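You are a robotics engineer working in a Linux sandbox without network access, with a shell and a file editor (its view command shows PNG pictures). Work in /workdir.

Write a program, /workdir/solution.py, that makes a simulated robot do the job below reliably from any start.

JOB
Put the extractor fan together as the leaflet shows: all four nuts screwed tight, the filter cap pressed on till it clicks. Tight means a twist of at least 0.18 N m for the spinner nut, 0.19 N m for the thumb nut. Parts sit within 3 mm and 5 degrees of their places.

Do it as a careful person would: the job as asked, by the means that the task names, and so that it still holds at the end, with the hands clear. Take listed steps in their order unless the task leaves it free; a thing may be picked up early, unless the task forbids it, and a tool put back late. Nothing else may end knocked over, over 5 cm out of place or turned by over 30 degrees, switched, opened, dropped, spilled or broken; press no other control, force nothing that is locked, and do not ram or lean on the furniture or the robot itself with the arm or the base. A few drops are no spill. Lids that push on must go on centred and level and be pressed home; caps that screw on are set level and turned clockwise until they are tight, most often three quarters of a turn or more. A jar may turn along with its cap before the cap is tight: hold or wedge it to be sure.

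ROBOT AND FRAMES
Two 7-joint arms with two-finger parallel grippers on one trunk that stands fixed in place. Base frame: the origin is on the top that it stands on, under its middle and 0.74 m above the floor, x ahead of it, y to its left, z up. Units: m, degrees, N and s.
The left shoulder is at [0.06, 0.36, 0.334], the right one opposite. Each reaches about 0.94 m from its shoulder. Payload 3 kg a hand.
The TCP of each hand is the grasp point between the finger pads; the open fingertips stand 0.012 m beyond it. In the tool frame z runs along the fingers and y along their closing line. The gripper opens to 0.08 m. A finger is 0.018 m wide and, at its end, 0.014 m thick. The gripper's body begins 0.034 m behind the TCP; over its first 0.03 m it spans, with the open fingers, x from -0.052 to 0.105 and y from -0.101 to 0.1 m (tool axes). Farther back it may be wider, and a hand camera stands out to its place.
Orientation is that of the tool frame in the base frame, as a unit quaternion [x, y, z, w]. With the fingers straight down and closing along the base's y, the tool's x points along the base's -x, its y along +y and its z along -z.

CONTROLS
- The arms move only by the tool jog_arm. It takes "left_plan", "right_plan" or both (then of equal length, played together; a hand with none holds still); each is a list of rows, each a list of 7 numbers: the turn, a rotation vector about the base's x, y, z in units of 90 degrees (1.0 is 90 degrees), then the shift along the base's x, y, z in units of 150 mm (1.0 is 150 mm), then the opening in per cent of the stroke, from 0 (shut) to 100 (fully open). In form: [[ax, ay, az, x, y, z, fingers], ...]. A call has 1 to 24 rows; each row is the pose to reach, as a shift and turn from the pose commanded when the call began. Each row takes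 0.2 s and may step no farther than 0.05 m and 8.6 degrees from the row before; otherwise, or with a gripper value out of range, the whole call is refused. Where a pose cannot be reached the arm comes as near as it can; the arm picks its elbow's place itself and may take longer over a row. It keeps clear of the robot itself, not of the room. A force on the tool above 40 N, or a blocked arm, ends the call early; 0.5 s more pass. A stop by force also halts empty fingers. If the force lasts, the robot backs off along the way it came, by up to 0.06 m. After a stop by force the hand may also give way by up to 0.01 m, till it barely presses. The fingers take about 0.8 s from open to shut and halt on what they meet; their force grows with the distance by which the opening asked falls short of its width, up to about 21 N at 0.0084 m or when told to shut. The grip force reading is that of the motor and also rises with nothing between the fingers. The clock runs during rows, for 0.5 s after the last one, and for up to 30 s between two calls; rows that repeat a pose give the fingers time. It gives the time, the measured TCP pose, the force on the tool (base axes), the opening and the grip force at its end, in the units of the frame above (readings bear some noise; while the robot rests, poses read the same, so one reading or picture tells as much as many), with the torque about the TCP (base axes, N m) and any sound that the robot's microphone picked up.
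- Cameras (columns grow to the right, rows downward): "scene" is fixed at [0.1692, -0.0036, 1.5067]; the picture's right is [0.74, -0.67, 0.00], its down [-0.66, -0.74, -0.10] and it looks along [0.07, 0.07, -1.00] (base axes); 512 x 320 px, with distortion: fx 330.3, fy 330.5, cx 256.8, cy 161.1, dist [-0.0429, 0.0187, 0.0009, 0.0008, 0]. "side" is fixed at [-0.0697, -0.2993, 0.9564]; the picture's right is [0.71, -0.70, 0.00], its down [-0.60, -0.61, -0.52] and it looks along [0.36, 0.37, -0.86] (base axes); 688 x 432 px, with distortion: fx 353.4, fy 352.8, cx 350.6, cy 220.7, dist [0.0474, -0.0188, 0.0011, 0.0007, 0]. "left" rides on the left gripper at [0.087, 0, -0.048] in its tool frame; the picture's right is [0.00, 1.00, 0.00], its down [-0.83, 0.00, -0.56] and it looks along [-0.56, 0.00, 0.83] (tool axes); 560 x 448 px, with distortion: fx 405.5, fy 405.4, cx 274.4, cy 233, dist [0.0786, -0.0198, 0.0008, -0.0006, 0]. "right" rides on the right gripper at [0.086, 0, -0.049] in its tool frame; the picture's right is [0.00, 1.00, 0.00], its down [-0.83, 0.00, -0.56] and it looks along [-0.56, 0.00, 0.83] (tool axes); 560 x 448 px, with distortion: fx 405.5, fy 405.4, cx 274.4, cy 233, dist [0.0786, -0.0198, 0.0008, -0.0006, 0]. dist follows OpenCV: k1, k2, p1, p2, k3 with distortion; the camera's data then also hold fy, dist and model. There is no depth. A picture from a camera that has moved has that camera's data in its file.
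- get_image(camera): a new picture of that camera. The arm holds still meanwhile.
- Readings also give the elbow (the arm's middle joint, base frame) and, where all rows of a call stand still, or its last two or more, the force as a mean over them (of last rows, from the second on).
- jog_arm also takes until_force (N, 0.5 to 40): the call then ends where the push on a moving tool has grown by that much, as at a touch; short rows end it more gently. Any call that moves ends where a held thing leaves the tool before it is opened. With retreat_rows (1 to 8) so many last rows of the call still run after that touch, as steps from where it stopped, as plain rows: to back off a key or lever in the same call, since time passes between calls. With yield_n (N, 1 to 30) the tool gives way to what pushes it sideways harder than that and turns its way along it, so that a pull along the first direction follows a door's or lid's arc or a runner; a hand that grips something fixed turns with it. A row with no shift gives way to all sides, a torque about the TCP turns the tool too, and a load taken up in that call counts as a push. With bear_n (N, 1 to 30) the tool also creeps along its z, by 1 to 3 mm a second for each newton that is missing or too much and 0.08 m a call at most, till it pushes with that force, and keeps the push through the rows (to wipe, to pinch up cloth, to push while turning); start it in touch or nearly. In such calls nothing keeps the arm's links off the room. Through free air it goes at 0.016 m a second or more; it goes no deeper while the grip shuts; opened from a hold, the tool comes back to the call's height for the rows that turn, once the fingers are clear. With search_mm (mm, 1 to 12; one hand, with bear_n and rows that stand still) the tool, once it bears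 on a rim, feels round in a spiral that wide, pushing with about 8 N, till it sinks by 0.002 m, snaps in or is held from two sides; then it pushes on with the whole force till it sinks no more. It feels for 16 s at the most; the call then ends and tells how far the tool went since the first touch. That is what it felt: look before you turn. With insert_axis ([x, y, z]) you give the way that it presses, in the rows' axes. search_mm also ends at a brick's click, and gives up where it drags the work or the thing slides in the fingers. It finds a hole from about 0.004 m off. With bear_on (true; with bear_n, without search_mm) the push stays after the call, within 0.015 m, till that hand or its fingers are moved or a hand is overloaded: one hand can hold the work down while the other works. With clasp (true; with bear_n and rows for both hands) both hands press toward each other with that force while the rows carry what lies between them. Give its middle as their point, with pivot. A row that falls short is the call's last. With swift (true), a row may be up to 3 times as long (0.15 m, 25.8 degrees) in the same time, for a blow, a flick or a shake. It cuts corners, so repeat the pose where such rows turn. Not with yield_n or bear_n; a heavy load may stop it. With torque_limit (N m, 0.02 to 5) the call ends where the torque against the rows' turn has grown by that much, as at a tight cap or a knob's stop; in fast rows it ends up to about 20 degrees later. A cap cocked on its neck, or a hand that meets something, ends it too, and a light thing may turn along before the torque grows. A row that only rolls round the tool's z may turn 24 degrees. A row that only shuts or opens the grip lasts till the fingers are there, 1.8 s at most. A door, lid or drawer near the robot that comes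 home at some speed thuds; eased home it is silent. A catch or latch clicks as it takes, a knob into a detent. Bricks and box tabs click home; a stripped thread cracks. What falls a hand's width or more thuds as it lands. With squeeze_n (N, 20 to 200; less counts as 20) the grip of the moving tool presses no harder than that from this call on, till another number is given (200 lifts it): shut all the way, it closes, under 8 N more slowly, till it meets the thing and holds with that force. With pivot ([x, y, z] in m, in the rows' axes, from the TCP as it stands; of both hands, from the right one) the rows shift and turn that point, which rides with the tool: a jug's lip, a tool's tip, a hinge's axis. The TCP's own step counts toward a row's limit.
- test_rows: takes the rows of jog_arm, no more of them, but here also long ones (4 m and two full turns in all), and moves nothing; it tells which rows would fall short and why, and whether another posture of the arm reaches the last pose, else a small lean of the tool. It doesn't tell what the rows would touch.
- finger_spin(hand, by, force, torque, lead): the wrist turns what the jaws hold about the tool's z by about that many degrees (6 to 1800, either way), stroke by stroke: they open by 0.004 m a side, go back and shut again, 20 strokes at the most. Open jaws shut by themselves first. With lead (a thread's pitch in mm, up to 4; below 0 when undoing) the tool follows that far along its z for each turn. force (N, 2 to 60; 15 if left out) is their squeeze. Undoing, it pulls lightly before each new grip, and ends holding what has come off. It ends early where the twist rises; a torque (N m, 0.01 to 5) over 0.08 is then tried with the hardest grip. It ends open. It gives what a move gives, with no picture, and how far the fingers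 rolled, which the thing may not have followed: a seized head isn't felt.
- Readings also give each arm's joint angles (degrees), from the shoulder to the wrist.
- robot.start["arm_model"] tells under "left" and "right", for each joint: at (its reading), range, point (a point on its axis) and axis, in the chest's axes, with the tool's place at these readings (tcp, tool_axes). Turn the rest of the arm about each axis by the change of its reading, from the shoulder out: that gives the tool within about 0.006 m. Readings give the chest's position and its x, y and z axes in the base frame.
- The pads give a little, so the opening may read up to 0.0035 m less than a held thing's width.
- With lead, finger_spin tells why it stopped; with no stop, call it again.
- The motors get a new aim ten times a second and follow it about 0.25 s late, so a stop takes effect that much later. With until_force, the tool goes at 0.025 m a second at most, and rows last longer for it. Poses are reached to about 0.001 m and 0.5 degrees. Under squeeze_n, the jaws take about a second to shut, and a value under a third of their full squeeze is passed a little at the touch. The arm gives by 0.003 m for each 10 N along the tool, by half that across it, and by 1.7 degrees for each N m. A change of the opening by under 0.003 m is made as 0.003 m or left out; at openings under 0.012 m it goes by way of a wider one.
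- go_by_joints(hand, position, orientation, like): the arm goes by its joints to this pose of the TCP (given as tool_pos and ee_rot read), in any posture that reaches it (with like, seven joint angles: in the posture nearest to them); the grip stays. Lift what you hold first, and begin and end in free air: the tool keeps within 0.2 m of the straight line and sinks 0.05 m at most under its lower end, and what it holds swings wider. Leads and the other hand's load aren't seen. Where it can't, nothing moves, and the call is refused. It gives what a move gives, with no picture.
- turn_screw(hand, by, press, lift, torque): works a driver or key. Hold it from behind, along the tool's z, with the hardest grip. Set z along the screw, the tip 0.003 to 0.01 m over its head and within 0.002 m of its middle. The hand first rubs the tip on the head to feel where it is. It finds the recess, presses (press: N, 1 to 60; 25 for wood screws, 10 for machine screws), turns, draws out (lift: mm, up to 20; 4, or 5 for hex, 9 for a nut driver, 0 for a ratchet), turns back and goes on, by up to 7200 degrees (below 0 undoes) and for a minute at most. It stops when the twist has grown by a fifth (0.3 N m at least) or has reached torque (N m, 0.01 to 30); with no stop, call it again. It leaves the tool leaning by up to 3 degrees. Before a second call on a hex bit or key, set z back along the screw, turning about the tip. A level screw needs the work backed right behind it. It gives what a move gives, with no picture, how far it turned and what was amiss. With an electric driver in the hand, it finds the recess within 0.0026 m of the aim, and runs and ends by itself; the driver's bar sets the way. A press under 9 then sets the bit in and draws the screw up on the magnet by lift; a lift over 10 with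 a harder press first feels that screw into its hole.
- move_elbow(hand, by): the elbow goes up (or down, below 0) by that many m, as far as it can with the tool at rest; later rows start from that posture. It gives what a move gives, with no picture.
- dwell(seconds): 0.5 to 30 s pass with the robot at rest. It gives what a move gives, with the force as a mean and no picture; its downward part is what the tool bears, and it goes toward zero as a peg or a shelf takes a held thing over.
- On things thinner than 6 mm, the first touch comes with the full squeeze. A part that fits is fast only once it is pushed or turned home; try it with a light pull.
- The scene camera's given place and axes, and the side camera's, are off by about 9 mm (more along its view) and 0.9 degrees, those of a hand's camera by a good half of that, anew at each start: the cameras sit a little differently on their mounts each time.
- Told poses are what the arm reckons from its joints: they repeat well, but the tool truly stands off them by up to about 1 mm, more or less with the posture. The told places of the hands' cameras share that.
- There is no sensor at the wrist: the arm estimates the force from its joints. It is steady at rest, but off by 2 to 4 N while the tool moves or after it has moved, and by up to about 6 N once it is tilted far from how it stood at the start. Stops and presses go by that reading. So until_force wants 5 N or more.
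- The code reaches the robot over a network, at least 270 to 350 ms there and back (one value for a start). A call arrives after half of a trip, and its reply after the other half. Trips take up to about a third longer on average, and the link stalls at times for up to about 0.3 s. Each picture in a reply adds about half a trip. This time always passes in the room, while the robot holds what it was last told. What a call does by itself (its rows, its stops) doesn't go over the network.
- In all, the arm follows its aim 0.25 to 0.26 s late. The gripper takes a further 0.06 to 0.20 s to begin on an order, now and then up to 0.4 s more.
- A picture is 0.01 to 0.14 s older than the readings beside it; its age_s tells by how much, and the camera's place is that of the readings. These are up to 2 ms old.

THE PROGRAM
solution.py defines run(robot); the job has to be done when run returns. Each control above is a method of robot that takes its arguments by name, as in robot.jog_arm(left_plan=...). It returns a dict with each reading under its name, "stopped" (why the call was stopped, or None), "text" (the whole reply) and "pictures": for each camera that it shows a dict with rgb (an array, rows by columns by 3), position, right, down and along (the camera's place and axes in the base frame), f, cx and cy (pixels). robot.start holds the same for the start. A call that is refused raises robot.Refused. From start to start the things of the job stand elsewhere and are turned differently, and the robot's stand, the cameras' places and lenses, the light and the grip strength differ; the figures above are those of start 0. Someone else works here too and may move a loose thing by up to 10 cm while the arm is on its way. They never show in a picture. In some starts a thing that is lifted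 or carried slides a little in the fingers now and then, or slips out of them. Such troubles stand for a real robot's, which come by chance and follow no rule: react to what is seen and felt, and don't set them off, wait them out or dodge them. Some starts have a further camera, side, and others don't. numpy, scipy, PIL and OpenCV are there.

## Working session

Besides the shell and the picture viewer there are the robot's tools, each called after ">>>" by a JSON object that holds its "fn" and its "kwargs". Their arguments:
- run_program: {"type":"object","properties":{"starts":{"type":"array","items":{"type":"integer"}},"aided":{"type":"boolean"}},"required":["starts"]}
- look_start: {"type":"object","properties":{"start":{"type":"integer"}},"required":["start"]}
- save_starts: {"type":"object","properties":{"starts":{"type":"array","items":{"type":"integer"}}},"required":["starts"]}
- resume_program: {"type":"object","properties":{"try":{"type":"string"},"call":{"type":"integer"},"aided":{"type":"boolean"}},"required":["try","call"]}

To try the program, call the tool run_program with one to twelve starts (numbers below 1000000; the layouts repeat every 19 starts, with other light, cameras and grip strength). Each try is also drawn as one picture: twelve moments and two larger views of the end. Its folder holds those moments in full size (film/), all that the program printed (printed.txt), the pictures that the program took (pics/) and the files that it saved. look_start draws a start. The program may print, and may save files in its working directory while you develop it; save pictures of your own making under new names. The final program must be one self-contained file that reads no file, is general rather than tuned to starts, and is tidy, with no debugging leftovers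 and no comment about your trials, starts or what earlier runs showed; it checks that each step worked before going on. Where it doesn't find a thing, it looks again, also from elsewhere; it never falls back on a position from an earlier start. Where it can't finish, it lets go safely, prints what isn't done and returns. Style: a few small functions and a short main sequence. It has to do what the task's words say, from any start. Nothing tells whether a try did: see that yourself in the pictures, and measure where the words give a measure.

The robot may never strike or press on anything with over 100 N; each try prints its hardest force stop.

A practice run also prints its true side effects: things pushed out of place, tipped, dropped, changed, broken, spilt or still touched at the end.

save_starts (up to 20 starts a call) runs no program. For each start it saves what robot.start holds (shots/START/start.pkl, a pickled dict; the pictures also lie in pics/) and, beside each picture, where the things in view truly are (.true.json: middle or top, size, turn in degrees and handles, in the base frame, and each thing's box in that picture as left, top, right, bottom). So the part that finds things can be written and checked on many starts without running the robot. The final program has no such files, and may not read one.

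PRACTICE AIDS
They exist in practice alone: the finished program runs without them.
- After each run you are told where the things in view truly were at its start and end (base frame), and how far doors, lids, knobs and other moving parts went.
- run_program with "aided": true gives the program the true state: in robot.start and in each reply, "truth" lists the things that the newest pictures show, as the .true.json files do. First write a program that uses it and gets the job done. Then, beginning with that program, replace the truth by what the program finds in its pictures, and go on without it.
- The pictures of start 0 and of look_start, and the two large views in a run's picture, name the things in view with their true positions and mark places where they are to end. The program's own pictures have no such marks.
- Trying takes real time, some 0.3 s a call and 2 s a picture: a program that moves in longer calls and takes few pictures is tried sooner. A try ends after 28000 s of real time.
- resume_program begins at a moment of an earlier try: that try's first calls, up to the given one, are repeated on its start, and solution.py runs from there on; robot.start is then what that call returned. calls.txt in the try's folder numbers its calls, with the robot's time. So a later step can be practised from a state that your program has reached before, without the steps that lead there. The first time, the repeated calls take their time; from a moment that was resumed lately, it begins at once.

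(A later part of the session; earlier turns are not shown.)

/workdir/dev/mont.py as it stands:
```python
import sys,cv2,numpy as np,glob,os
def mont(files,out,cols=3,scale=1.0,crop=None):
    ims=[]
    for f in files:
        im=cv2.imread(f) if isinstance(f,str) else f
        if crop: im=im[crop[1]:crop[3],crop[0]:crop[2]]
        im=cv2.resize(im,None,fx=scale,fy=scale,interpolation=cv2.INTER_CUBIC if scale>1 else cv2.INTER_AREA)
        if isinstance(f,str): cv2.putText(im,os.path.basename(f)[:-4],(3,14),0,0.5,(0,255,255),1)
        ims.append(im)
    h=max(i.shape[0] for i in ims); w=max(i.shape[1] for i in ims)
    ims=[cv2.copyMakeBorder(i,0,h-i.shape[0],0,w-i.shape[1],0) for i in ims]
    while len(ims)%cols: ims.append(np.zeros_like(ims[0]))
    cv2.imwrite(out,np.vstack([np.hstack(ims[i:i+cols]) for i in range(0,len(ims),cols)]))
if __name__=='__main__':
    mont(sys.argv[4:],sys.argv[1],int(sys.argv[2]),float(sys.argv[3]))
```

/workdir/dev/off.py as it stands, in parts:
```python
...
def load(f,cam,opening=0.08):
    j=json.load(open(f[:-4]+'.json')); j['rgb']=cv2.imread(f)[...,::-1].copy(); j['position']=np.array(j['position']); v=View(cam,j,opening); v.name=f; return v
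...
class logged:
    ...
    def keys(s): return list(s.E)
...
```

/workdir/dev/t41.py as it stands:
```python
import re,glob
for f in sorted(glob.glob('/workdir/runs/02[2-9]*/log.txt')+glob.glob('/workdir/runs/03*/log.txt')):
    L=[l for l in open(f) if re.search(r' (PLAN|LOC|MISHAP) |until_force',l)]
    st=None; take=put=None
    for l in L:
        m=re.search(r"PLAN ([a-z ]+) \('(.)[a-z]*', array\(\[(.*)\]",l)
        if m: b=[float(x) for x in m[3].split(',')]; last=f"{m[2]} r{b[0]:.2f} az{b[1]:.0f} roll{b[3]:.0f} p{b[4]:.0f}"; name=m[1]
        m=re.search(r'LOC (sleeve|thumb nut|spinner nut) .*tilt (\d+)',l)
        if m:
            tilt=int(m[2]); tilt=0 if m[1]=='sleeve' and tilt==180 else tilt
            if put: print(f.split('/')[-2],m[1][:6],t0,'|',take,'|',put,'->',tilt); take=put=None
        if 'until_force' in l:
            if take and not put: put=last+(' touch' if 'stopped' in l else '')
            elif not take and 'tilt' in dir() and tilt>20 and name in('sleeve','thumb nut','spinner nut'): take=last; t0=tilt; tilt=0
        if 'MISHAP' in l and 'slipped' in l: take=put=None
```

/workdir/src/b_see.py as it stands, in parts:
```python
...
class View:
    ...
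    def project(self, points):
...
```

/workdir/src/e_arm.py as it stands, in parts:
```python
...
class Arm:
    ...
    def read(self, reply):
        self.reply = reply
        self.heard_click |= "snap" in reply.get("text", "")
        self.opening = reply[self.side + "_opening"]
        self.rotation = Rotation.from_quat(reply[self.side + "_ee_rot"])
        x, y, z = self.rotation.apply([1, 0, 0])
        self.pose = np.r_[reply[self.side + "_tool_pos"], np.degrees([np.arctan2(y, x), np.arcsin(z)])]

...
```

```bash
cd /workdir; python3 dev/t41.py | grep "^029"; cat tmp/t24.out | cut -c1-220; grep -h "limit at 40" runs/029*/log.txt | cut -c1-170
```

```text
029_start65 sleeve 90 | l r0.34 az15 roll-41 p0 | l r0.35 az10 roll0 p0 -> 90
029_start65 sleeve 90 | l r0.35 az10 roll-91 p0 | l r0.34 az13 roll0 p0 -> 90
029_start65 sleeve 90 | l r0.35 az13 roll-90 p0 | l r0.42 az27 roll-90 p0 -> 90
029_start65 sleeve 90 | l r0.42 az27 roll-0 p45 | l r0.41 az27 roll-47 p-20 -> 0
029_start65 sleeve 90 | l r0.53 az27 roll38 p45 | l r0.53 az27 roll-17 p-20 -> 0
029_start65 sleeve 90 | l r0.50 az36 roll1 p45 | l r0.52 az35 roll-65 p-20 -> 0
029_start72 sleeve 90 | r r0.68 az62 roll80 p0 | r r0.69 az63 roll47 p0 -> 90
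029_start72 sleeve 90 | l r0.33 az-19 roll39 p45 | l r0.49 az30 roll-90 p-20 -> 0
029_start72 sleeve 90 | l r0.34 az28 roll-45 p0 | l r0.45 az50 roll-90 p0 -> 90
029_start72 sleeve 90 | l r0.44 az50 roll-1 p-20 | l r0.44 az50 roll-20 p50 -> 0
029_start72 sleeve 90 | l r0.42 az39 roll7 p45 | l r0.42 az39 roll-49 p-20 -> 0
029_start74 sleeve 90 | l r0.34 az-11 roll-115 p0 | l r0.34 az-6 roll-90 p0 -> 90
029_start74 sleeve 90 | l r0.34 az-6 roll-0 p45 | l r0.45 az35 roll-45 p-20 -> 0
029_start74 sleeve 90 | l r0.36 az8 roll-97 p-20 | l r0.34 az9 roll-49 p50 -> 0
029_start74 sleeve 90 | l r0.39 az28 roll-80 p0 | l r0.39 az28 roll-90 p0 -> 90
029_start74 sleeve 90 | l r0.39 az29 roll-91 p0 | l r0.42 az30 roll-90 p0 -> 90
029_start79 thumb  180 | l r0.64 az-60 roll10 p0 | l r0.34 az-32 roll-90 p0 -> 180
029_start79 thumb  180 | l r0.62 az-63 roll-7 p0 | l r0.35 az-7 roll-90 p0 -> 180
029_start79 thumb  180 | l r0.35 az-7 roll-43 p0 | l r0.35 az-6 roll0 p0 -> 180
029_start79 thumb  180 | l r0.35 az-6 roll-44 p0 | l r0.34 az-6 roll-90 p0 -> 0
029_start79 thumb  180 | l r0.34 az-5 roll-45 p0 | l r0.34 az-4 roll0 p0 -> 180
029_start79 thumb  180 | l r0.34 az-4 roll-46 p0 | l r0.34 az-4 roll-90 p0 -> 180
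029_start79 thumb  180 | l r0.34 az-4 roll-46 p0 | l r0.46 az-40 roll-50 p0 touch -> 180
029_start79 thumb  180 | l r0.34 az-32 roll-48 p0 | l r0.35 az-28 roll0 p0 -> 180
029_start79 thumb  180 | l r0.35 az-28 roll-32 p0 | l r0.34 az-32 roll0 p0 -> 180
029_start79 thumb  180 | l r0.34 az-11 roll-49 p0 | l r0.46 az-40 roll-50 p0 touch -> 180
029_start79 thumb  180 | l r0.34 az-32 roll-48 p0 | l r0.34 az-12 roll-90 p0 touch -> 180
029_start79 thumb  180 | l r0.34 az-12 roll-48 p0 | l r0.34 az-11 roll-90 p0 touch -> 180
029_start79 thumb  180 | l r0.34 az-11 roll-49 p0 | l r0.34 az-11 roll-90 p0 -> 180
029_start79 thumb  180 | l r0.34 az-11 roll-49 p0 | l r0.34 az-11 roll-90 p0 touch -> 180
029_start79 thumb  180 | l r0.34 az-11 roll-49 p0 | l r0.34 az-11 roll-90 p0 -> 180
029_start79 thumb  180 | l r0.34 az-11 roll-49 p0 | l r0.34 az-10 roll-90 p0 touch -> 180
029_start79 thumb  180 | l r0.34 az-10 roll-50 p0 | l r0.34 az-9 roll-90 p0 -> 180
029_start79 thumb  180 | l r0.34 az-9 roll-51 p0 | l r0.34 az-9 roll-90 p0 -> 180
029_start79 thumb  180 | l r0.34 az-9 roll-51 p0 | l r0.34 az-9 roll-90 p0 -> 180
029_start79 thumb  180 | l r0.34 az-9 roll-51 p0 | l r0.34 az-9 roll-90 p0 -> 180
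029_start79 thumb  180 | l r0.34 az-9 roll-51 p0 | l r0.34 az-9 roll-90 p0 -> 180
029_start79 thumb  180 | l r0.34 az-8 roll-52 p0 | l r0.34 az-8 roll-90 p0 -> 180
029_start79 thumb  180 | l r0.34 az-8 roll-42 p0 | l r0.34 az-7 roll-90 p0 touch -> 180
029_start81 sleeve 90 | r r0.73 az69 roll78 p0 | r r0.73 az68 roll42 p0 -> 90
029_start81 sleeve 90 | r r0.73 az68 roll41 p0 | r r0.73 az68 roll52 p0 -> 90
029_start81 sleeve 90 | r r0.73 az68 roll52 p0 | r r0.73 az68 roll42 p0 touch -> 90
029_start81 sleeve 90 | r r0.73 az68 roll42 p0 | r r0.73 az68 roll42 p0 -> 90
029_start81 sleeve 90 | r r0.73 az68 roll41 p0 | r r0.73 az68 roll42 p0 -> 90
029_start81 sleeve 90 | r r0.73 az68 roll42 p0 | r r0.73 az68 roll42 p0 -> 90
029_start81 sleeve 90 | r r0.73 az69 roll42 p0 | r r0.72 az68 roll52 p0 -> 90
029_start81 sleeve 90 | r r0.73 az69 roll51 p0 | r r0.72 az68 roll52 p0 -> 90
029_start81 sleeve 90 | r r0.73 az69 roll51 p0 | r r0.73 az68 roll52 p0 -> 90
029_start81 sleeve 90 | r r0.73 az69 roll52 p0 | r r0.72 az68 roll52 p0 touch -> 90
029_start81 sleeve 90 | l r0.26 az-7 roll-53 p45 | l r0.41 az28 roll-48 p-20 -> 0
029_start81 sleeve 90 | l r0.53 az43 roll-57 p0 | l r0.53 az38 roll0 p0 -> 90
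029_start81 sleeve 90 | l r0.54 az38 roll0 p45 | l r0.54 az38 roll-48 p-20 -> 0
46 11 [] bench [ 0.368 -0.018] [0.49, 0.46] [('thumb nut', [('r', 0)]), ('thumb nut', [('r', 0)]), ('housing', [('r', 0)])] pitched [('grille', 15), ('spinner nut', 45)]
49 11 [] bench [ 0.392 -0.05 ] [0.53, 0.45] [('filter', [('l', 0)]), ('thumb nut', [('l', 0)]), ('housing', [('r', 0)])] pitched [('grille', 15)]
50 11 [] bench [ 0.428 -0.136] [0.62, 0.43] [('thumb nut', [('l', 0)]), ('spinner nut', [('r', 0)]), ('housing', [('l', 25)])] pitched [('grille', 15)]
51 11 [] bench [ 0.36  -0.006] [0.47, 0.46] [('thumb nut', [('r', 0)]), ('housing', [('l', 35)])] pitched [('grille', 25), ('filter', 45)]
52 11 [] bench [ 0.402 -0.052] [0.54, 0.46] [('thumb nut', [('r', 0)]), ('thumb nut', [('r', 0)]), ('housing', [('r', 0)])] pitched [('grille', 25)]
53 11 [] bench [ 0.398 -0.074] [0.55, 0.44] [('filter', [('l', 0)]), ('thumb nut', [('r', 0)]), ('thumb nut', [('r', 0)]), ('housing', [('l', 35)])] pitched [('grille', 15), ('sleeve', 15)]
54 11 [] bench [0.356 0.   ] [0.47, 0.47] [('thumb nut', [('r', 0)]), ('thumb nut', [('l', 0)]), ('housing', [('l', 35)])] pitched [('grille', 15)]
55 11 [] bench [0.318 0.   ] [0.44, 0.44] [('filter', [('l', 0)]), ('thumb nut', [('l', 0)]), ('spinner nut', [('r', 0)]), ('housing', [('l', 25)])] pitched []
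56 11 [] bench [0.314 0.   ] [0.44, 0.44] [('impeller', [('r', 0)]), ('thumb nut', [('r', 0)]), ('thumb nut', [('r', 0)]), ('housing', [('l', 35)])] pitched [('grille', 15)]
57 11 [] bench [ 0.382 -0.028] [0.5, 0.46] [('thumb nut', [('r', 0)]), ('housing', [('l', 25)])] pitched [('grille', 35), ('filter', 25)]
59 11 [] bench [ 0.38  -0.022] [0.5, 0.47] [('housing', [('l', 25)])] pitched [('grille', 35), ('cap', 15)]
60 11 [] bench [0.348 0.   ] [0.46, 0.46] [('thumb nut', [('l', 0)]), ('housing', [('l', 25)])] pitched [('grille', 25)]
42 11 [] bench [0.374 0.052] [0.44, 0.52] [('thumb nut', [('r', 0)]), ('thumb nut', [('l', 0)]), ('housing', [('r', 0)])] pitched [('filter', 35), ('sleeve', 25)]
43 11 [] bench [0.358 0.014] [0.46, 0.48] [('thumb nut', [('l', 0)]), ('thumb nut', [('l', 0)]), ('spinner nut', [('l', 0)]), ('housing', [('l', 15)])] pitched [('impeller', 35)]
44 11 [] bench [ 0.374 -0.054] [0.52, 0.44] [('thumb nut', [('l', 0)]), ('spinner nut', [('r', 0)]), ('housing', [('l', 25)])] pitched []
45 11 [] bench [0.346 0.   ] [0.46, 0.46] [('housing', [('l', 25)])] pitched [('grille', 25), ('filter', 25)]
47 11 [] bench [ 0.426 -0.102] [0.59, 0.45] [('filter', [('l', 0)]), ('thumb nut', [('l', 0)]), ('housing', [('l', 25)])] pitched []
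48 11 [] bench [ 0.43 -0.13] [0.61, 0.44] [('spinner nut', [('r', 0)]), ('thumb nut', [('r', 45)]), ('housing', [('l', 35)])] pitched [('filter', 35)]
 118  280.0    l jog_  [0.182  0.1206 0.0474] w 0.0251 F [0.4, 2.4, 0.4] q [ 25  29  23 140   8  71  15] ['stopped in row 2 (left hand): the force on the tool passed its 
 118  280.0 MISHAP the left arm did not get through: stopped in row 2 (left hand): the force on the tool passed its limit at 40 N (the readings are from after the stop); 
 113  270.5    l jog_  [0.3588 0.0114 0.069 ] w 0.0238 F [-0.6, 0.0, 1.5] q [ 22  22  28 136 -35  40 -21] ['stopped in row 1 (left hand): the force on the tool passed its
```

```bash
cd /workdir; grep -v "  \. " runs/029_start79/log.txt | grep -v "test:\|SURVEY\|housing" | sed 's/  */ /g' | cut -c1-140 | awk '$1>200' | head -70
```

```text
 201 460.0 l jog_ {'bear_n': 7, 'search_mm': 4} [0.411 0.0625 0.0643] w 0.017 F [0.1, -0.2, -0.8] q [ 46 18 -5 145 5 17 -54] ['the left tool
 202 461.9 l jog_ {'until_force': 8} [0.4113 0.0624 0.0642] w 0.017 F [0.3, 1.4, -1.1] q [ 46 18 -5 144 5 18 -54] ['stopped in row 5 (left h
 205 464.3 INSPECT sleeve -0.1 0.76 err [-0.3 0.2] dz -0.0 tilt 0
 205 464.3 DONE 8 left
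 206 464.3 PLAN thumb nut ('left', array([ 0.636, -59.621, 0.016, 9.621, 0. ]))
 207 464.3 PLAN thumb nut ('left', array([ 0.636, -59.621, 0.016, 9.621, 0. ]))
 209 469.2 LOC thumb nut [ 0.3811 -0.1875 0. ] sup 0.48 n 167 err [-2.9 2.5] dz 0.0 tilt 180
 211 471.0 LOC thumb nut [ 0.3838 -0.1903 0.0162 -3.0177 -0.8086 -0.0279] sup 0.45 n 226 err [-0.2 -0.3] dz -16.2 tilt 180
 213 477.1 l jog_ {'until_force': 8} [ 0.3806 -0.1869 0.0142] w 0.043 F [1.3, -0.7, -0.9] q [ 64 44 -5 105 6 32 5] 
 216 480.4 PLAN thumb nut ('left', array([ 0.34 , -31.541, 0.016, -90. , 0. ]))
 219 493.3 l jog_ {'until_force': 8} [0.3524 0.1861 0.0142] w 0.0246 F [-1.1, 0.2, 0.2] q [ 31 19 0 163 -1 -2 -90] 
 222 495.7 PLAN thumb nut ('left', array([ 0.34 , -31.549, 0.016, -48.451, 0. ]))
 224 499.0 LOC thumb nut [ 0.3486 0.1849 -1.2737] sup 0.44 n 169 (no truth)
 226 502.0 LOC thumb nut [ 0.3481 0.1858 -1.2737] sup 0.34 n 226 (no truth)
 228 508.1 l jog_ {'until_force': 8} [0.3483 0.1858 0.0165] w 0.0426 F [0.7, 0.2, 1.0] q [ 30 18 0 164 -2 -2 -48] 
 231 510.9 PLAN thumb nut ('left', array([ 0.541, -55.381, 0.087, -44.619, 0. ]))
 234 518.0 HELD thumb nut err [0.8 4.1] dz -0.2 tilt 180
 236 522.4 l jog_ {'until_force': 8} [ 0.3665 -0.0847 0.0999] w 0.0249 F [0.0, 0.6, 0.8] q [ 47 21 8 129 -6 30 -40] ['stopped in row 8 (left
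 237 529.0 l jog_ {'bear_n': 7, 'search_mm': 4} [ 0.3687 -0.0804 0.0826] w 0.0249 F [0.6, 0.7, 0.9] q [ 46 23 8 130 -7 28 -40] ['the left to
 238 531.2 l jog_ {'until_force': 8} [ 0.3685 -0.0807 0.0876] w 0.0249 F [0.0, 0.2, -0.7] q [ 46 23 8 130 -7 28 -40] 
 238 531.2 MISHAP the thumb nut found nothing to rest on
 240 532.5 PLAN thumb nut ('left', array([ 0.616, -62.354, 0.016, -77.646, 0. ]))
 242 540.3 l jog_ {'until_force': 8} [ 0.3463 -0.1865 0.0165] w 0.0249 F [0.0, 0.6, -0.3] q [ 48 42 14 109 -19 31 -65] ['stopped in row 16 (
 265 577.6 PLAN thumb nut ('left', array([ 0.539, -55.505, 0.087, -44.495, 0. ]))
 269 616.8 INSPECT thumb nut None 0.05 (no truth)
 270 616.8 PLAN thumb nut ('left', array([ 0.616, -62.782, 0.016, -77.218, 0. ]))
 271 616.8 PLAN thumb nut ('left', array([ 0.616, -62.782, 0.016, -77.218, 0. ]))
 273 622.4 LOC thumb nut [ 0.345 -0.1879 0. ] sup 0.34 n 168 (no truth)
 275 625.3 LOC thumb nut [ 0.3462 -0.1872 0. ] sup 0.36 n 227 (no truth)
 277 631.5 l jog_ {'until_force': 8} [ 0.3464 -0.1873 0.0162] w 0.0429 F [0.1, 1.2, -0.2] q [ 43 43 19 109 -24 32 -62] 
 280 634.9 PLAN thumb nut ('left', array([ 0.54 , -55.398, 0.087, -44.602, 0. ]))
 282 638.3 HELD thumb nut err [0.3 3.7] dz -0.5 tilt 179
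 284 643.0 l jog_ {'until_force': 8} [ 0.3671 -0.0852 0.0993] w 0.0249 F [0.9, 0.9, -0.6] q [ 39 22 15 129 -11 31 -37] ['stopped in row 9 (l
 285 650.1 l jog_ {'bear_n': 7, 'search_mm': 4} [ 0.3681 -0.0809 0.0823] w 0.0249 F [-0.1, 0.2, -0.3] q [ 39 24 15 129 -12 28 -37] ['the lef
 286 652.3 l jog_ {'until_force': 8} [ 0.368 -0.0811 0.0876] w 0.0249 F [1.5, -0.8, -1.0] q [ 39 23 15 129 -12 29 -36] 
 286 652.3 MISHAP the thumb nut found nothing to rest on
 288 653.5 PLAN thumb nut ('left', array([ 0.616, -62.354, 0.016, -77.646, 0. ]))
 290 661.2 l jog_ {'until_force': 8} [ 0.3464 -0.1855 0.0162] w 0.0249 F [0.0, 1.5, 2.5] q [ 43 43 19 109 -25 32 -62] 
 313 698.6 PLAN thumb nut ('left', array([ 0.539, -55.511, 0.087, -44.489, 0. ]))
 317 737.3 INSPECT thumb nut None 0.07 err [ 22.8 103.6] dz -71.0 tilt 180
 318 737.3 PLAN thumb nut ('left', array([ 0.616, -62.708, 0.016, -7.292, 0. ]))
 319 737.3 PLAN thumb nut ('left', array([ 0.616, -62.708, 0.016, -7.292, 0. ]))
 321 742.5 LOC thumb nut [ 0.3422 -0.1852 0. ] sup 0.46 n 167 err [-1.8 2.8] dz 0.0 tilt 180
 323 745.5 LOC thumb nut [ 0.3438 -0.1884 0.0162 3.0177 -0.8086 -0.002 ] sup 0.46 n 228 err [-0.2 -0.4] dz -16.2 tilt 180
 325 751.6 l jog_ {'until_force': 8} [ 0.3427 -0.1852 0.0135] w 0.0429 F [1.2, -0.1, -0.6] q [ 48 42 14 110 -19 30 5] 
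 327 754.7 PLAN thumb nut None
 327 754.7 PLAN thumb nut None
 328 754.7 PLAN thumb nut ('left', array([ 0.354, -6.804, 0.016, -90. , 0. ]))
 331 768.2 l jog_ {'until_force': 8} [0.4121 0.3217 0.0138] w 0.0248 F [1.0, -0.5, -0.9] q [ -2 20 2 159 -27 1 -71] 
 335 772.3 PLAN thumb nut ('left', array([ 0.354, -6.754, 0.016, -43.246, 0. ]))
 337 775.5 LOC thumb nut [ 0.4092 0.3207 -0.4691] sup 0.49 n 167 (no truth)
 339 777.3 LOC thumb nut [ 0.4115 0.3182 0.0162 -0.8086 3.0177 -0.4721] sup 0.41 n 230 (no truth)
 341 783.2 l jog_ {'until_force': 8} [0.4097 0.3213 0.0146] w 0.0427 F [0.3, 0.5, -0.1] q [ 2 19 0 161 -15 0 -33] 
 344 786.1 PLAN thumb nut ('left', array([ 0.35 , -6.557, 0.016, -90. , 0. ]))
 346 793.5 l jog_ {'until_force': 8} [0.4087 0.3239 0.0146] w 0.025 F [0.3, -0.9, 0.3] q [ -5 20 2 159 -34 1 -65] 
 350 798.2 PLAN thumb nut ('left', array([ 0.351, -6.504, 0.016, -43.496, 0. ]))
 352 801.4 LOC thumb nut [ 0.4055 0.3225 -1.2944] sup 0.50 n 169 err [-2.5 1.5] dz 0.0 tilt 180
 354 803.2 LOC thumb nut [ 0.4083 0.3201 0.0162 3.0177 -0.8086 -1.2692] sup 0.44 n 227 err [ 0.3 -0.9] dz -16.2 tilt 180
 356 809.1 l jog_ {'until_force': 8} [0.4054 0.3222 0.0139] w 0.043 F [0.6, 0.3, -1.0] q [ 5 19 0 162 -8 0 -38] 
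 359 812.6 PLAN thumb nut ('left', array([ 0.348, -5.94 , 0.016, 0. , 0. ]))
 361 820.1 l jog_ {'until_force': 8} [0.4019 0.3244 0.0143] w 0.0245 F [0.5, -0.4, -0.5] q [ 8 19 1 162 10 -1 -7] 
 364 822.5 PLAN thumb nut ('left', array([ 0.347, -5.94 , 0.016, -44.06 , 0. ]))
 366 825.8 LOC thumb nut [ 0.4021 0.3258 -0.5005] sup 0.45 n 167 err [-2.9 1.8] dz 0.0 tilt 180
 368 828.7 LOC thumb nut [ 0.4049 0.323 0.0162 -1.5621 2.7056 -0.5197] sup 0.43 n 229 err [-0.1 -1. ] dz -16.2 tilt 180
 370 834.9 l jog_ {'until_force': 8} [0.4032 0.3264 0.0136] w 0.0425 F [-0.1, 1.6, -0.1] q [ 9 19 0 162 16 0 -56] 
 373 837.8 PLAN thumb nut ('left', array([ 0.344, -5.677, 0.016, -90. , 0. ]))
 375 845.2 l jog_ {'until_force': 8} [0.4026 0.33 0.0139] w 0.0251 F [0.5, 0.6, -0.2] q [ 3 19 0 162 -5 -1 -87] 
 378 847.9 PLAN thumb nut ('left', array([ 0.344, -5.615, 0.016, -44.385, 0. ]))
 380 851.1 LOC thumb nut [ 0.3997 0.3285 -1.3159] sup 0.50 n 169 (no truth)
 382 852.8 LOC thumb nut [ 0.4022 0.326 0.0162 -2.2091 -2.2091 -1.3489] sup 0.42 n 228 (no truth)
```

```bash
cd /workdir; ls runs/029_start68/film | head -20; python3 - <<'EOF'
import cv2,glob,numpy as np
exec(open('/workdir/dev/off.py').read())
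V=logged('runs/029_start68'); K=V.keys()
ims=[]
for k in K[-9:]:
    v=V[k]; im=np.ascontiguousarray(v.shot['rgb'][...,::-1])
    for x,c in ((0.62,(0,255,0)),(0.68,(0,255,255)),(0.742,(0,0,255))):
        p=v.project(np.array([[x,y,0] for y in np.linspace(-.5,.8,40)]))
        for q in p: cv2.circle(im,tuple(int(a) for a in q),1,c,-1)
    ims.append(im)
cv2.imwrite('tmp/a.png',np.vstack([np.hstack([ims[i] for i in (1,2,0)]),np.hstack([ims[i] for i in (5,6,7)])]))
EOF
```

```text
00_0s.png
01_19s.png
02_45s.png
03_62s.png
04_94s.png
05_117s.png
06_179s.png
07_238s.png
08_313s.png
09_394s.png
10_491s.png
11_576s.png
```

View /workdir/tmp/a.png

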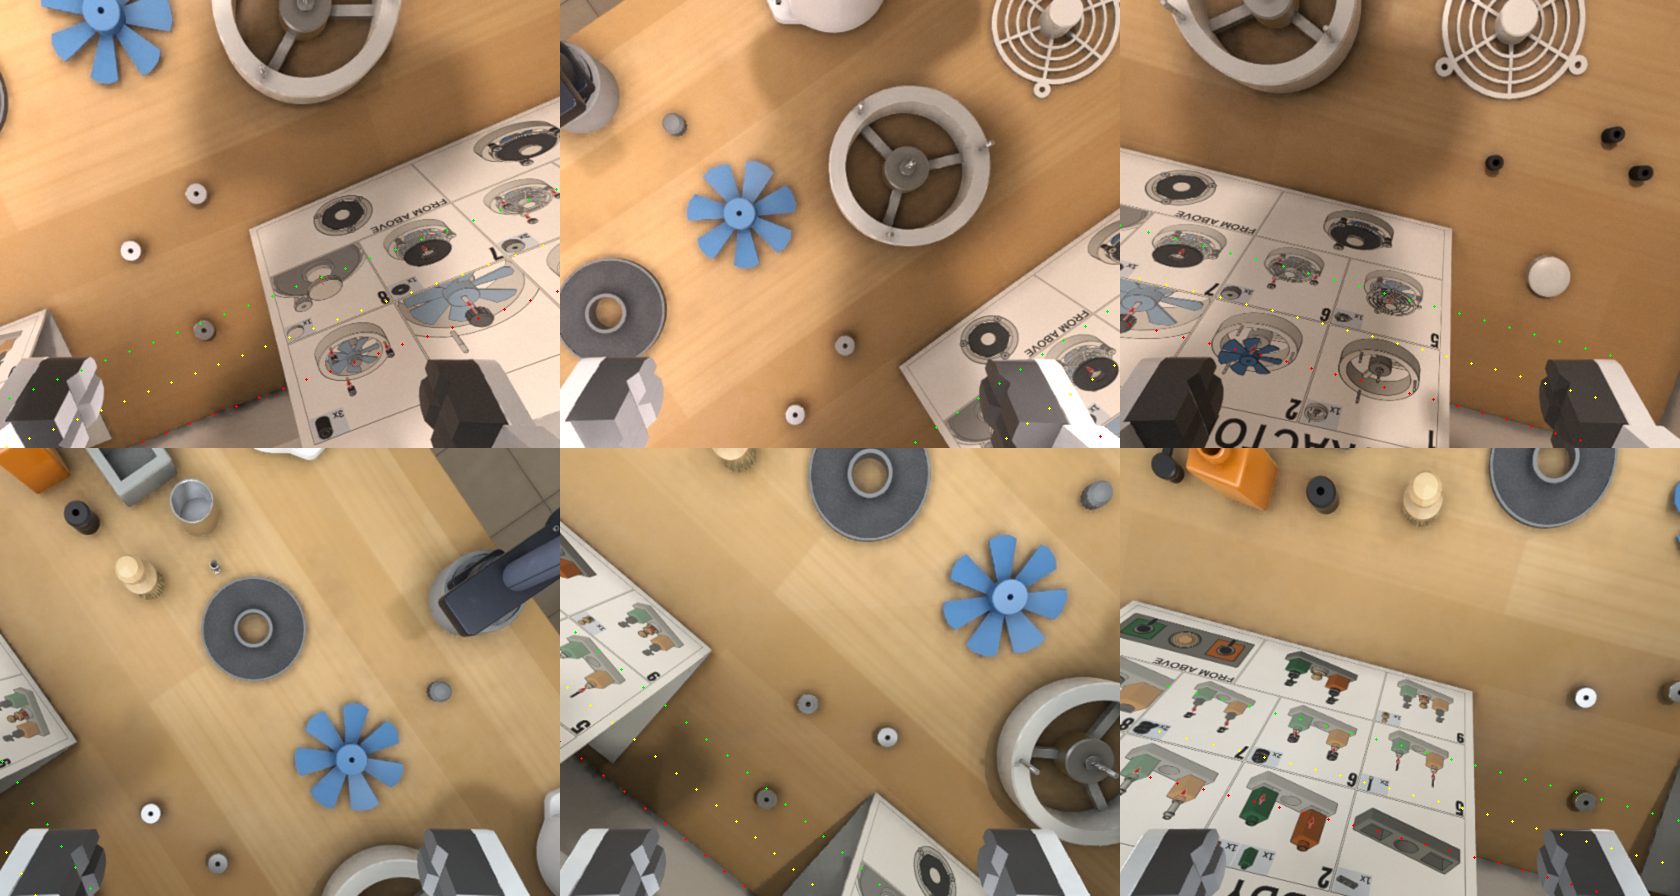

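View /workdir/runs/029_start68/film.png

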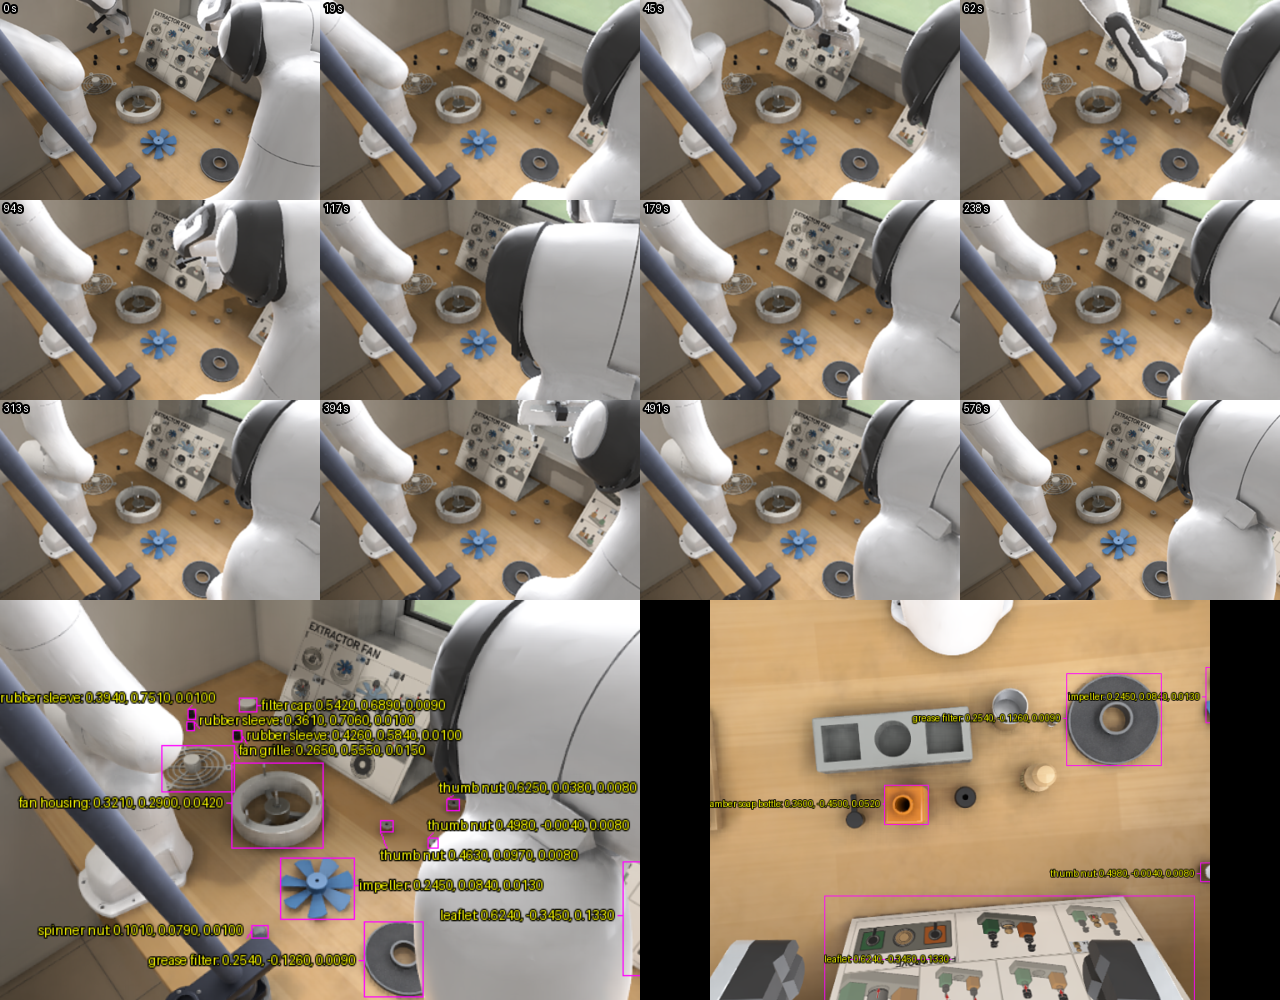

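```bash
cd /workdir; python3 - <<'EOF'
import cv2,json,numpy as np
def proj(j,P):
    R=np.array([j['right'],j['down'],j['along']]); L=(P-np.array(j['position']))@R.T
    return cv2.projectPoints(L.reshape(-1,1,3),np.zeros(3),np.zeros(3),np.array([[j['f'],0,j['cx']],[0,j['fy'],j['cy']],[0,0,1]]),np.array(j['dist']))[0].reshape(-1,2)
out=[]
for c in ('side','scene'):
    im=cv2.imread(f'start0/pics/000_{c}.png'); j=json.load(open(f'start0/pics/000_{c}.json'))
    import pickle; s=pickle.load(open('shots/0/start.pkl','rb'))['pictures'][c]; im=cv2.resize(np.ascontiguousarray(s['rgb'][...,::-1]),None,fx=2,fy=2,interpolation=cv2.INTER_CUBIC)
    for (x,z),col in (((.742,0),(0,0,255)),((.70,.16),(0,255,0)),((.68,.16),(255,0,0))):
        for q in proj(j,np.array([[x,y,z] for y in np.linspace(-.6,.6,25)])): cv2.circle(im,tuple(int(a*2) for a in q),2,col,-1)
    out.append(im)
h=max(o.shape[0] for o in out)
cv2.imwrite('tmp/a.png',np.hstack([np.pad(o,((0,h-o.shape[0]),(0,0),(0,0))) for o in out])[:, 300:])
EOF
```

```text
(no output)
```

View /workdir/tmp/a.png

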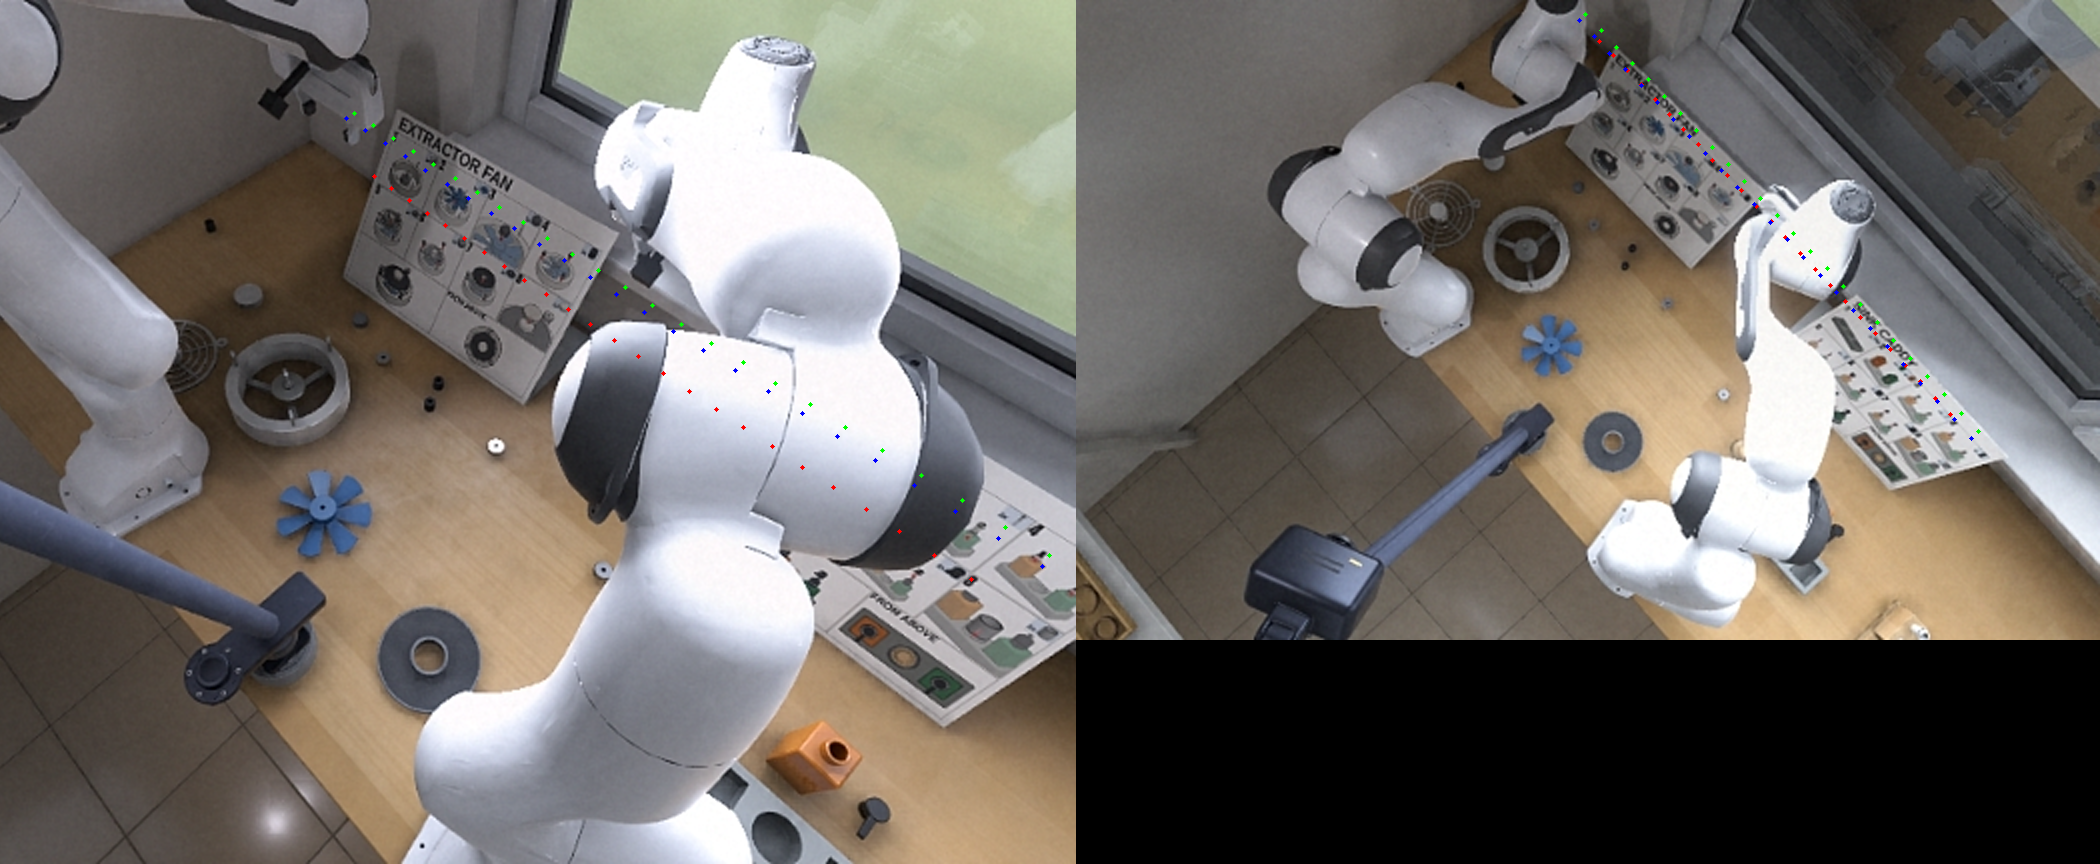

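```bash
cd /workdir && wc -l src/*.py && cat src/a_head.py src/d_room.py
```

```text
   56 src/a_head.py
  289 src/b_see.py
  159 src/c_find.py
   55 src/d_room.py
  188 src/e_arm.py
  379 src/f_job.py
 1126 total
"""Puts the extractor fan together as its leaflet shows, with two arms and their hand cameras."""
from collections import Counter, namedtuple
from contextlib import suppress
from copy import deepcopy
from itertools import chain, permutations, product

import cv2
import numpy as np
from scipy import ndimage
from scipy.optimize import least_squares
from scipy.spatial.transform import Rotation

# A part is a set of upright tubes: (distance from its axis, inner radius, outer radius, bottom, top, bevel).
# A tube off the axis stands there three times, 120 degrees apart. `edged` tubes have edges to measure
# by and `bulk` tubes only take up room. `spokes` are (number, half width, from, to, top). The fingers
# take a part at height `grip`, `width` apart. It goes over a pin that ends at height `pin` and belongs
# at height `seat`. The parts are listed in the leaflet's order.
Kind = namedtuple("Kind", "count grip width pin seat edged bulk spokes", defaults=([], []))
Tube = namedtuple("Tube", "x y inner outer bottom top bevel", defaults=[0])
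STUD_RING, THREAD = 0.088, 0.006
LEAD, TORQUE = 1.0, 0.22
PITCH_RANGE = (-20, 50)
ALL_ROUND, CROSSWISE = np.arange(0, 360, 10), np.arange(0, 360, 90)
KINDS = {
    "housing": Kind(1, .065, .006, 0, 0,
                    [(0, .078, .0978, 0, .046, .0012), (0, 0, .028, .002, .0286), (0, 0, .009, .030, .0355),
                     (0, 0, .003, .036, .073), (STUD_RING, 0, .003, .046, .082)], [], [(3, .006, .03, .074, .01)]),
    "impeller": Kind(1, .028, .040, .073, .036, [(0, .0034, .020, .0105, .026)], [(0, .021, .070, 0, .013)]),
    "spinner nut": Kind(1, .018, .027, .073, .062, [(0, 0, .0139, .0015, .019, .0043), (0, 0, .003, .0015, .0015)],
                        [(0, 0, .0105, .015, .0182)]),
    "sleeve": Kind(3, .019, .017, .083, .046, [(0, .0033, .0089, .0018, .020)]),
    "grille": Kind(1, .024, .040, .083, .066,
                   [(0, .0742, .0802, 0, .0046), (0, 0, .0202, .004, .030, .0014), (STUD_RING, .0036, .0106, 0, .0041),
                    (0, .0602, .0637, 0, .0044), (0, .0462, .0496, 0, .0044), (0, .0321, .0356, 0, .0044)],
                   [], [(6, .0021, .023, .072, .004)]),
    "thumb nut": Kind(3, .016, .025, .083, .071, [(0, .003, .0127, .006, .016, .0005), (0, .003, .007, 0, .006)]),
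    "filter": Kind(1, .021, .049, .096, .0705, [(0, .0661, .069, 0, .0078), (0, .0207, .025, .0072, .017)],
                   [(0, .025, .066, 0, .007)]),
    "cap": Kind(1, .015, .049, .096, .089, [(0, 0, .025, .0007, .0128)], [(0, 0, .012, .013, .017)]),
}
# The tilts, in degrees, at which a part may come to rest after a fall; the big ones only lean on something.
TILTS = {"housing": [], "spinner nut": [90, 106, 179], "sleeve": [90], "thumb nut": [47, 90, 179],
         **dict.fromkeys(["impeller", "grille", "filter", "cap"], [11, 23])}

CELL = 0.002
TABLE = np.moveaxis(np.mgrid[0:0.73:CELL, -0.70:0.96:CELL], 0, -1).astype(np.float32)


class Mishap(Exception):
    """A step did not go as it should."""


def need(result, trouble):
    if not result:
        raise Mishap(trouble)
    return result


# ---------------------------------------------------------------- the room

def disc(radius):
    size = round(radius / CELL)
    return (np.hypot(*np.mgrid[-size:size + 1, -size:size + 1]) <= size + 0.3).astype(np.uint8)


def distance_to(xy):
    return np.linalg.norm(TABLE - xy, axis=2)


def cells_of(points):
    cells = np.rint((points[..., :2] - TABLE[0, 0]) / CELL).astype(int)
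    return tuple(np.moveaxis(np.clip(cells, 0, np.subtract(TABLE.shape[:2], 1)), -1, 0))


def headroom(points, heights):
    return points[..., 2] - heights[cells_of(points)]


class Room:
    """How high all but the fan's parts may stand. What no picture shows as plain wood is taken: by a
    leaflet that slopes up at the far side, by a wall if it runs all along the top, or else by clutter.
    Beyond the map's far edge is another wall, whose window sill overhangs the top."""

    def __init__(self, views, parts):
        known = np.any([distance_to(part.xy) < 1.15 * part.radius + 0.012 for part in parts], axis=0)
        free = known.copy()
        for view in views:
            tint, light, clear = view.from_above(0)
            edges = np.uint8((cv2.morphologyEx(light, cv2.MORPH_GRADIENT, disc(0.003)) > 0.23) & ~known)
            blobs = cv2.morphologyEx(cv2.morphologyEx(edges, cv2.MORPH_CLOSE, disc(0.014)), cv2.MORPH_OPEN, disc(0.008))
            free |= (np.abs(tint) < 0.3) & (blobs == 0) & (clear > 0.99)
        taken = cv2.morphologyEx(np.uint8(~free), cv2.MORPH_OPEN, disc(0.004))
        taken = cv2.morphologyEx(taken, cv2.MORPH_CLOSE, disc(0.02))
        far, y = TABLE[..., 0] > 0.48, TABLE[0, :, 1]
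        self.fixed = taken * np.where(far, np.minimum(1.4 * CELL * np.cumsum(taken * far, axis=0), 0.28), 0.11)
        self.wall = y[(taken.mean(0) > 0.9) & (y > 0.4)].min(initial=y[-1])
        self.fixed[(TABLE[..., 0] > 0.68) & (y < self.wall - 0.3)] = self.fixed[-1] = 0.28

    def heights(self, things, margin, target=None):
        """A table map of the room's and the things' heights, grown sideways by margin.
        Of the target, which the fingers are to go round, only what stands off its axis counts."""
        heights = np.zeros(TABLE.shape[:2], np.float32)
        tubes = [(thing.to_base([tube.x, tube.y, tube.top]) + [0, 0, tube.outer * np.hypot(*thing.axis[:2])], tube.outer)
                 for thing in things for tube in thing.tubes if thing is not target or tube.x or tube.y]
        for middle, outer in sorted(tubes, key=lambda tube: tube[0][2]):
            cv2.circle(heights, cells_of(middle)[::-1], round(outer / CELL), middle[2], -1)
        return cv2.dilate(np.maximum(heights, self.fixed, dtype=np.float32), disc(margin))

    def space(self, things):
        """A table map of the distance to the nearest thing of any kind."""
        return ndimage.distance_transform_edt(self.heights(things, 0) == 0) * CELL
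```

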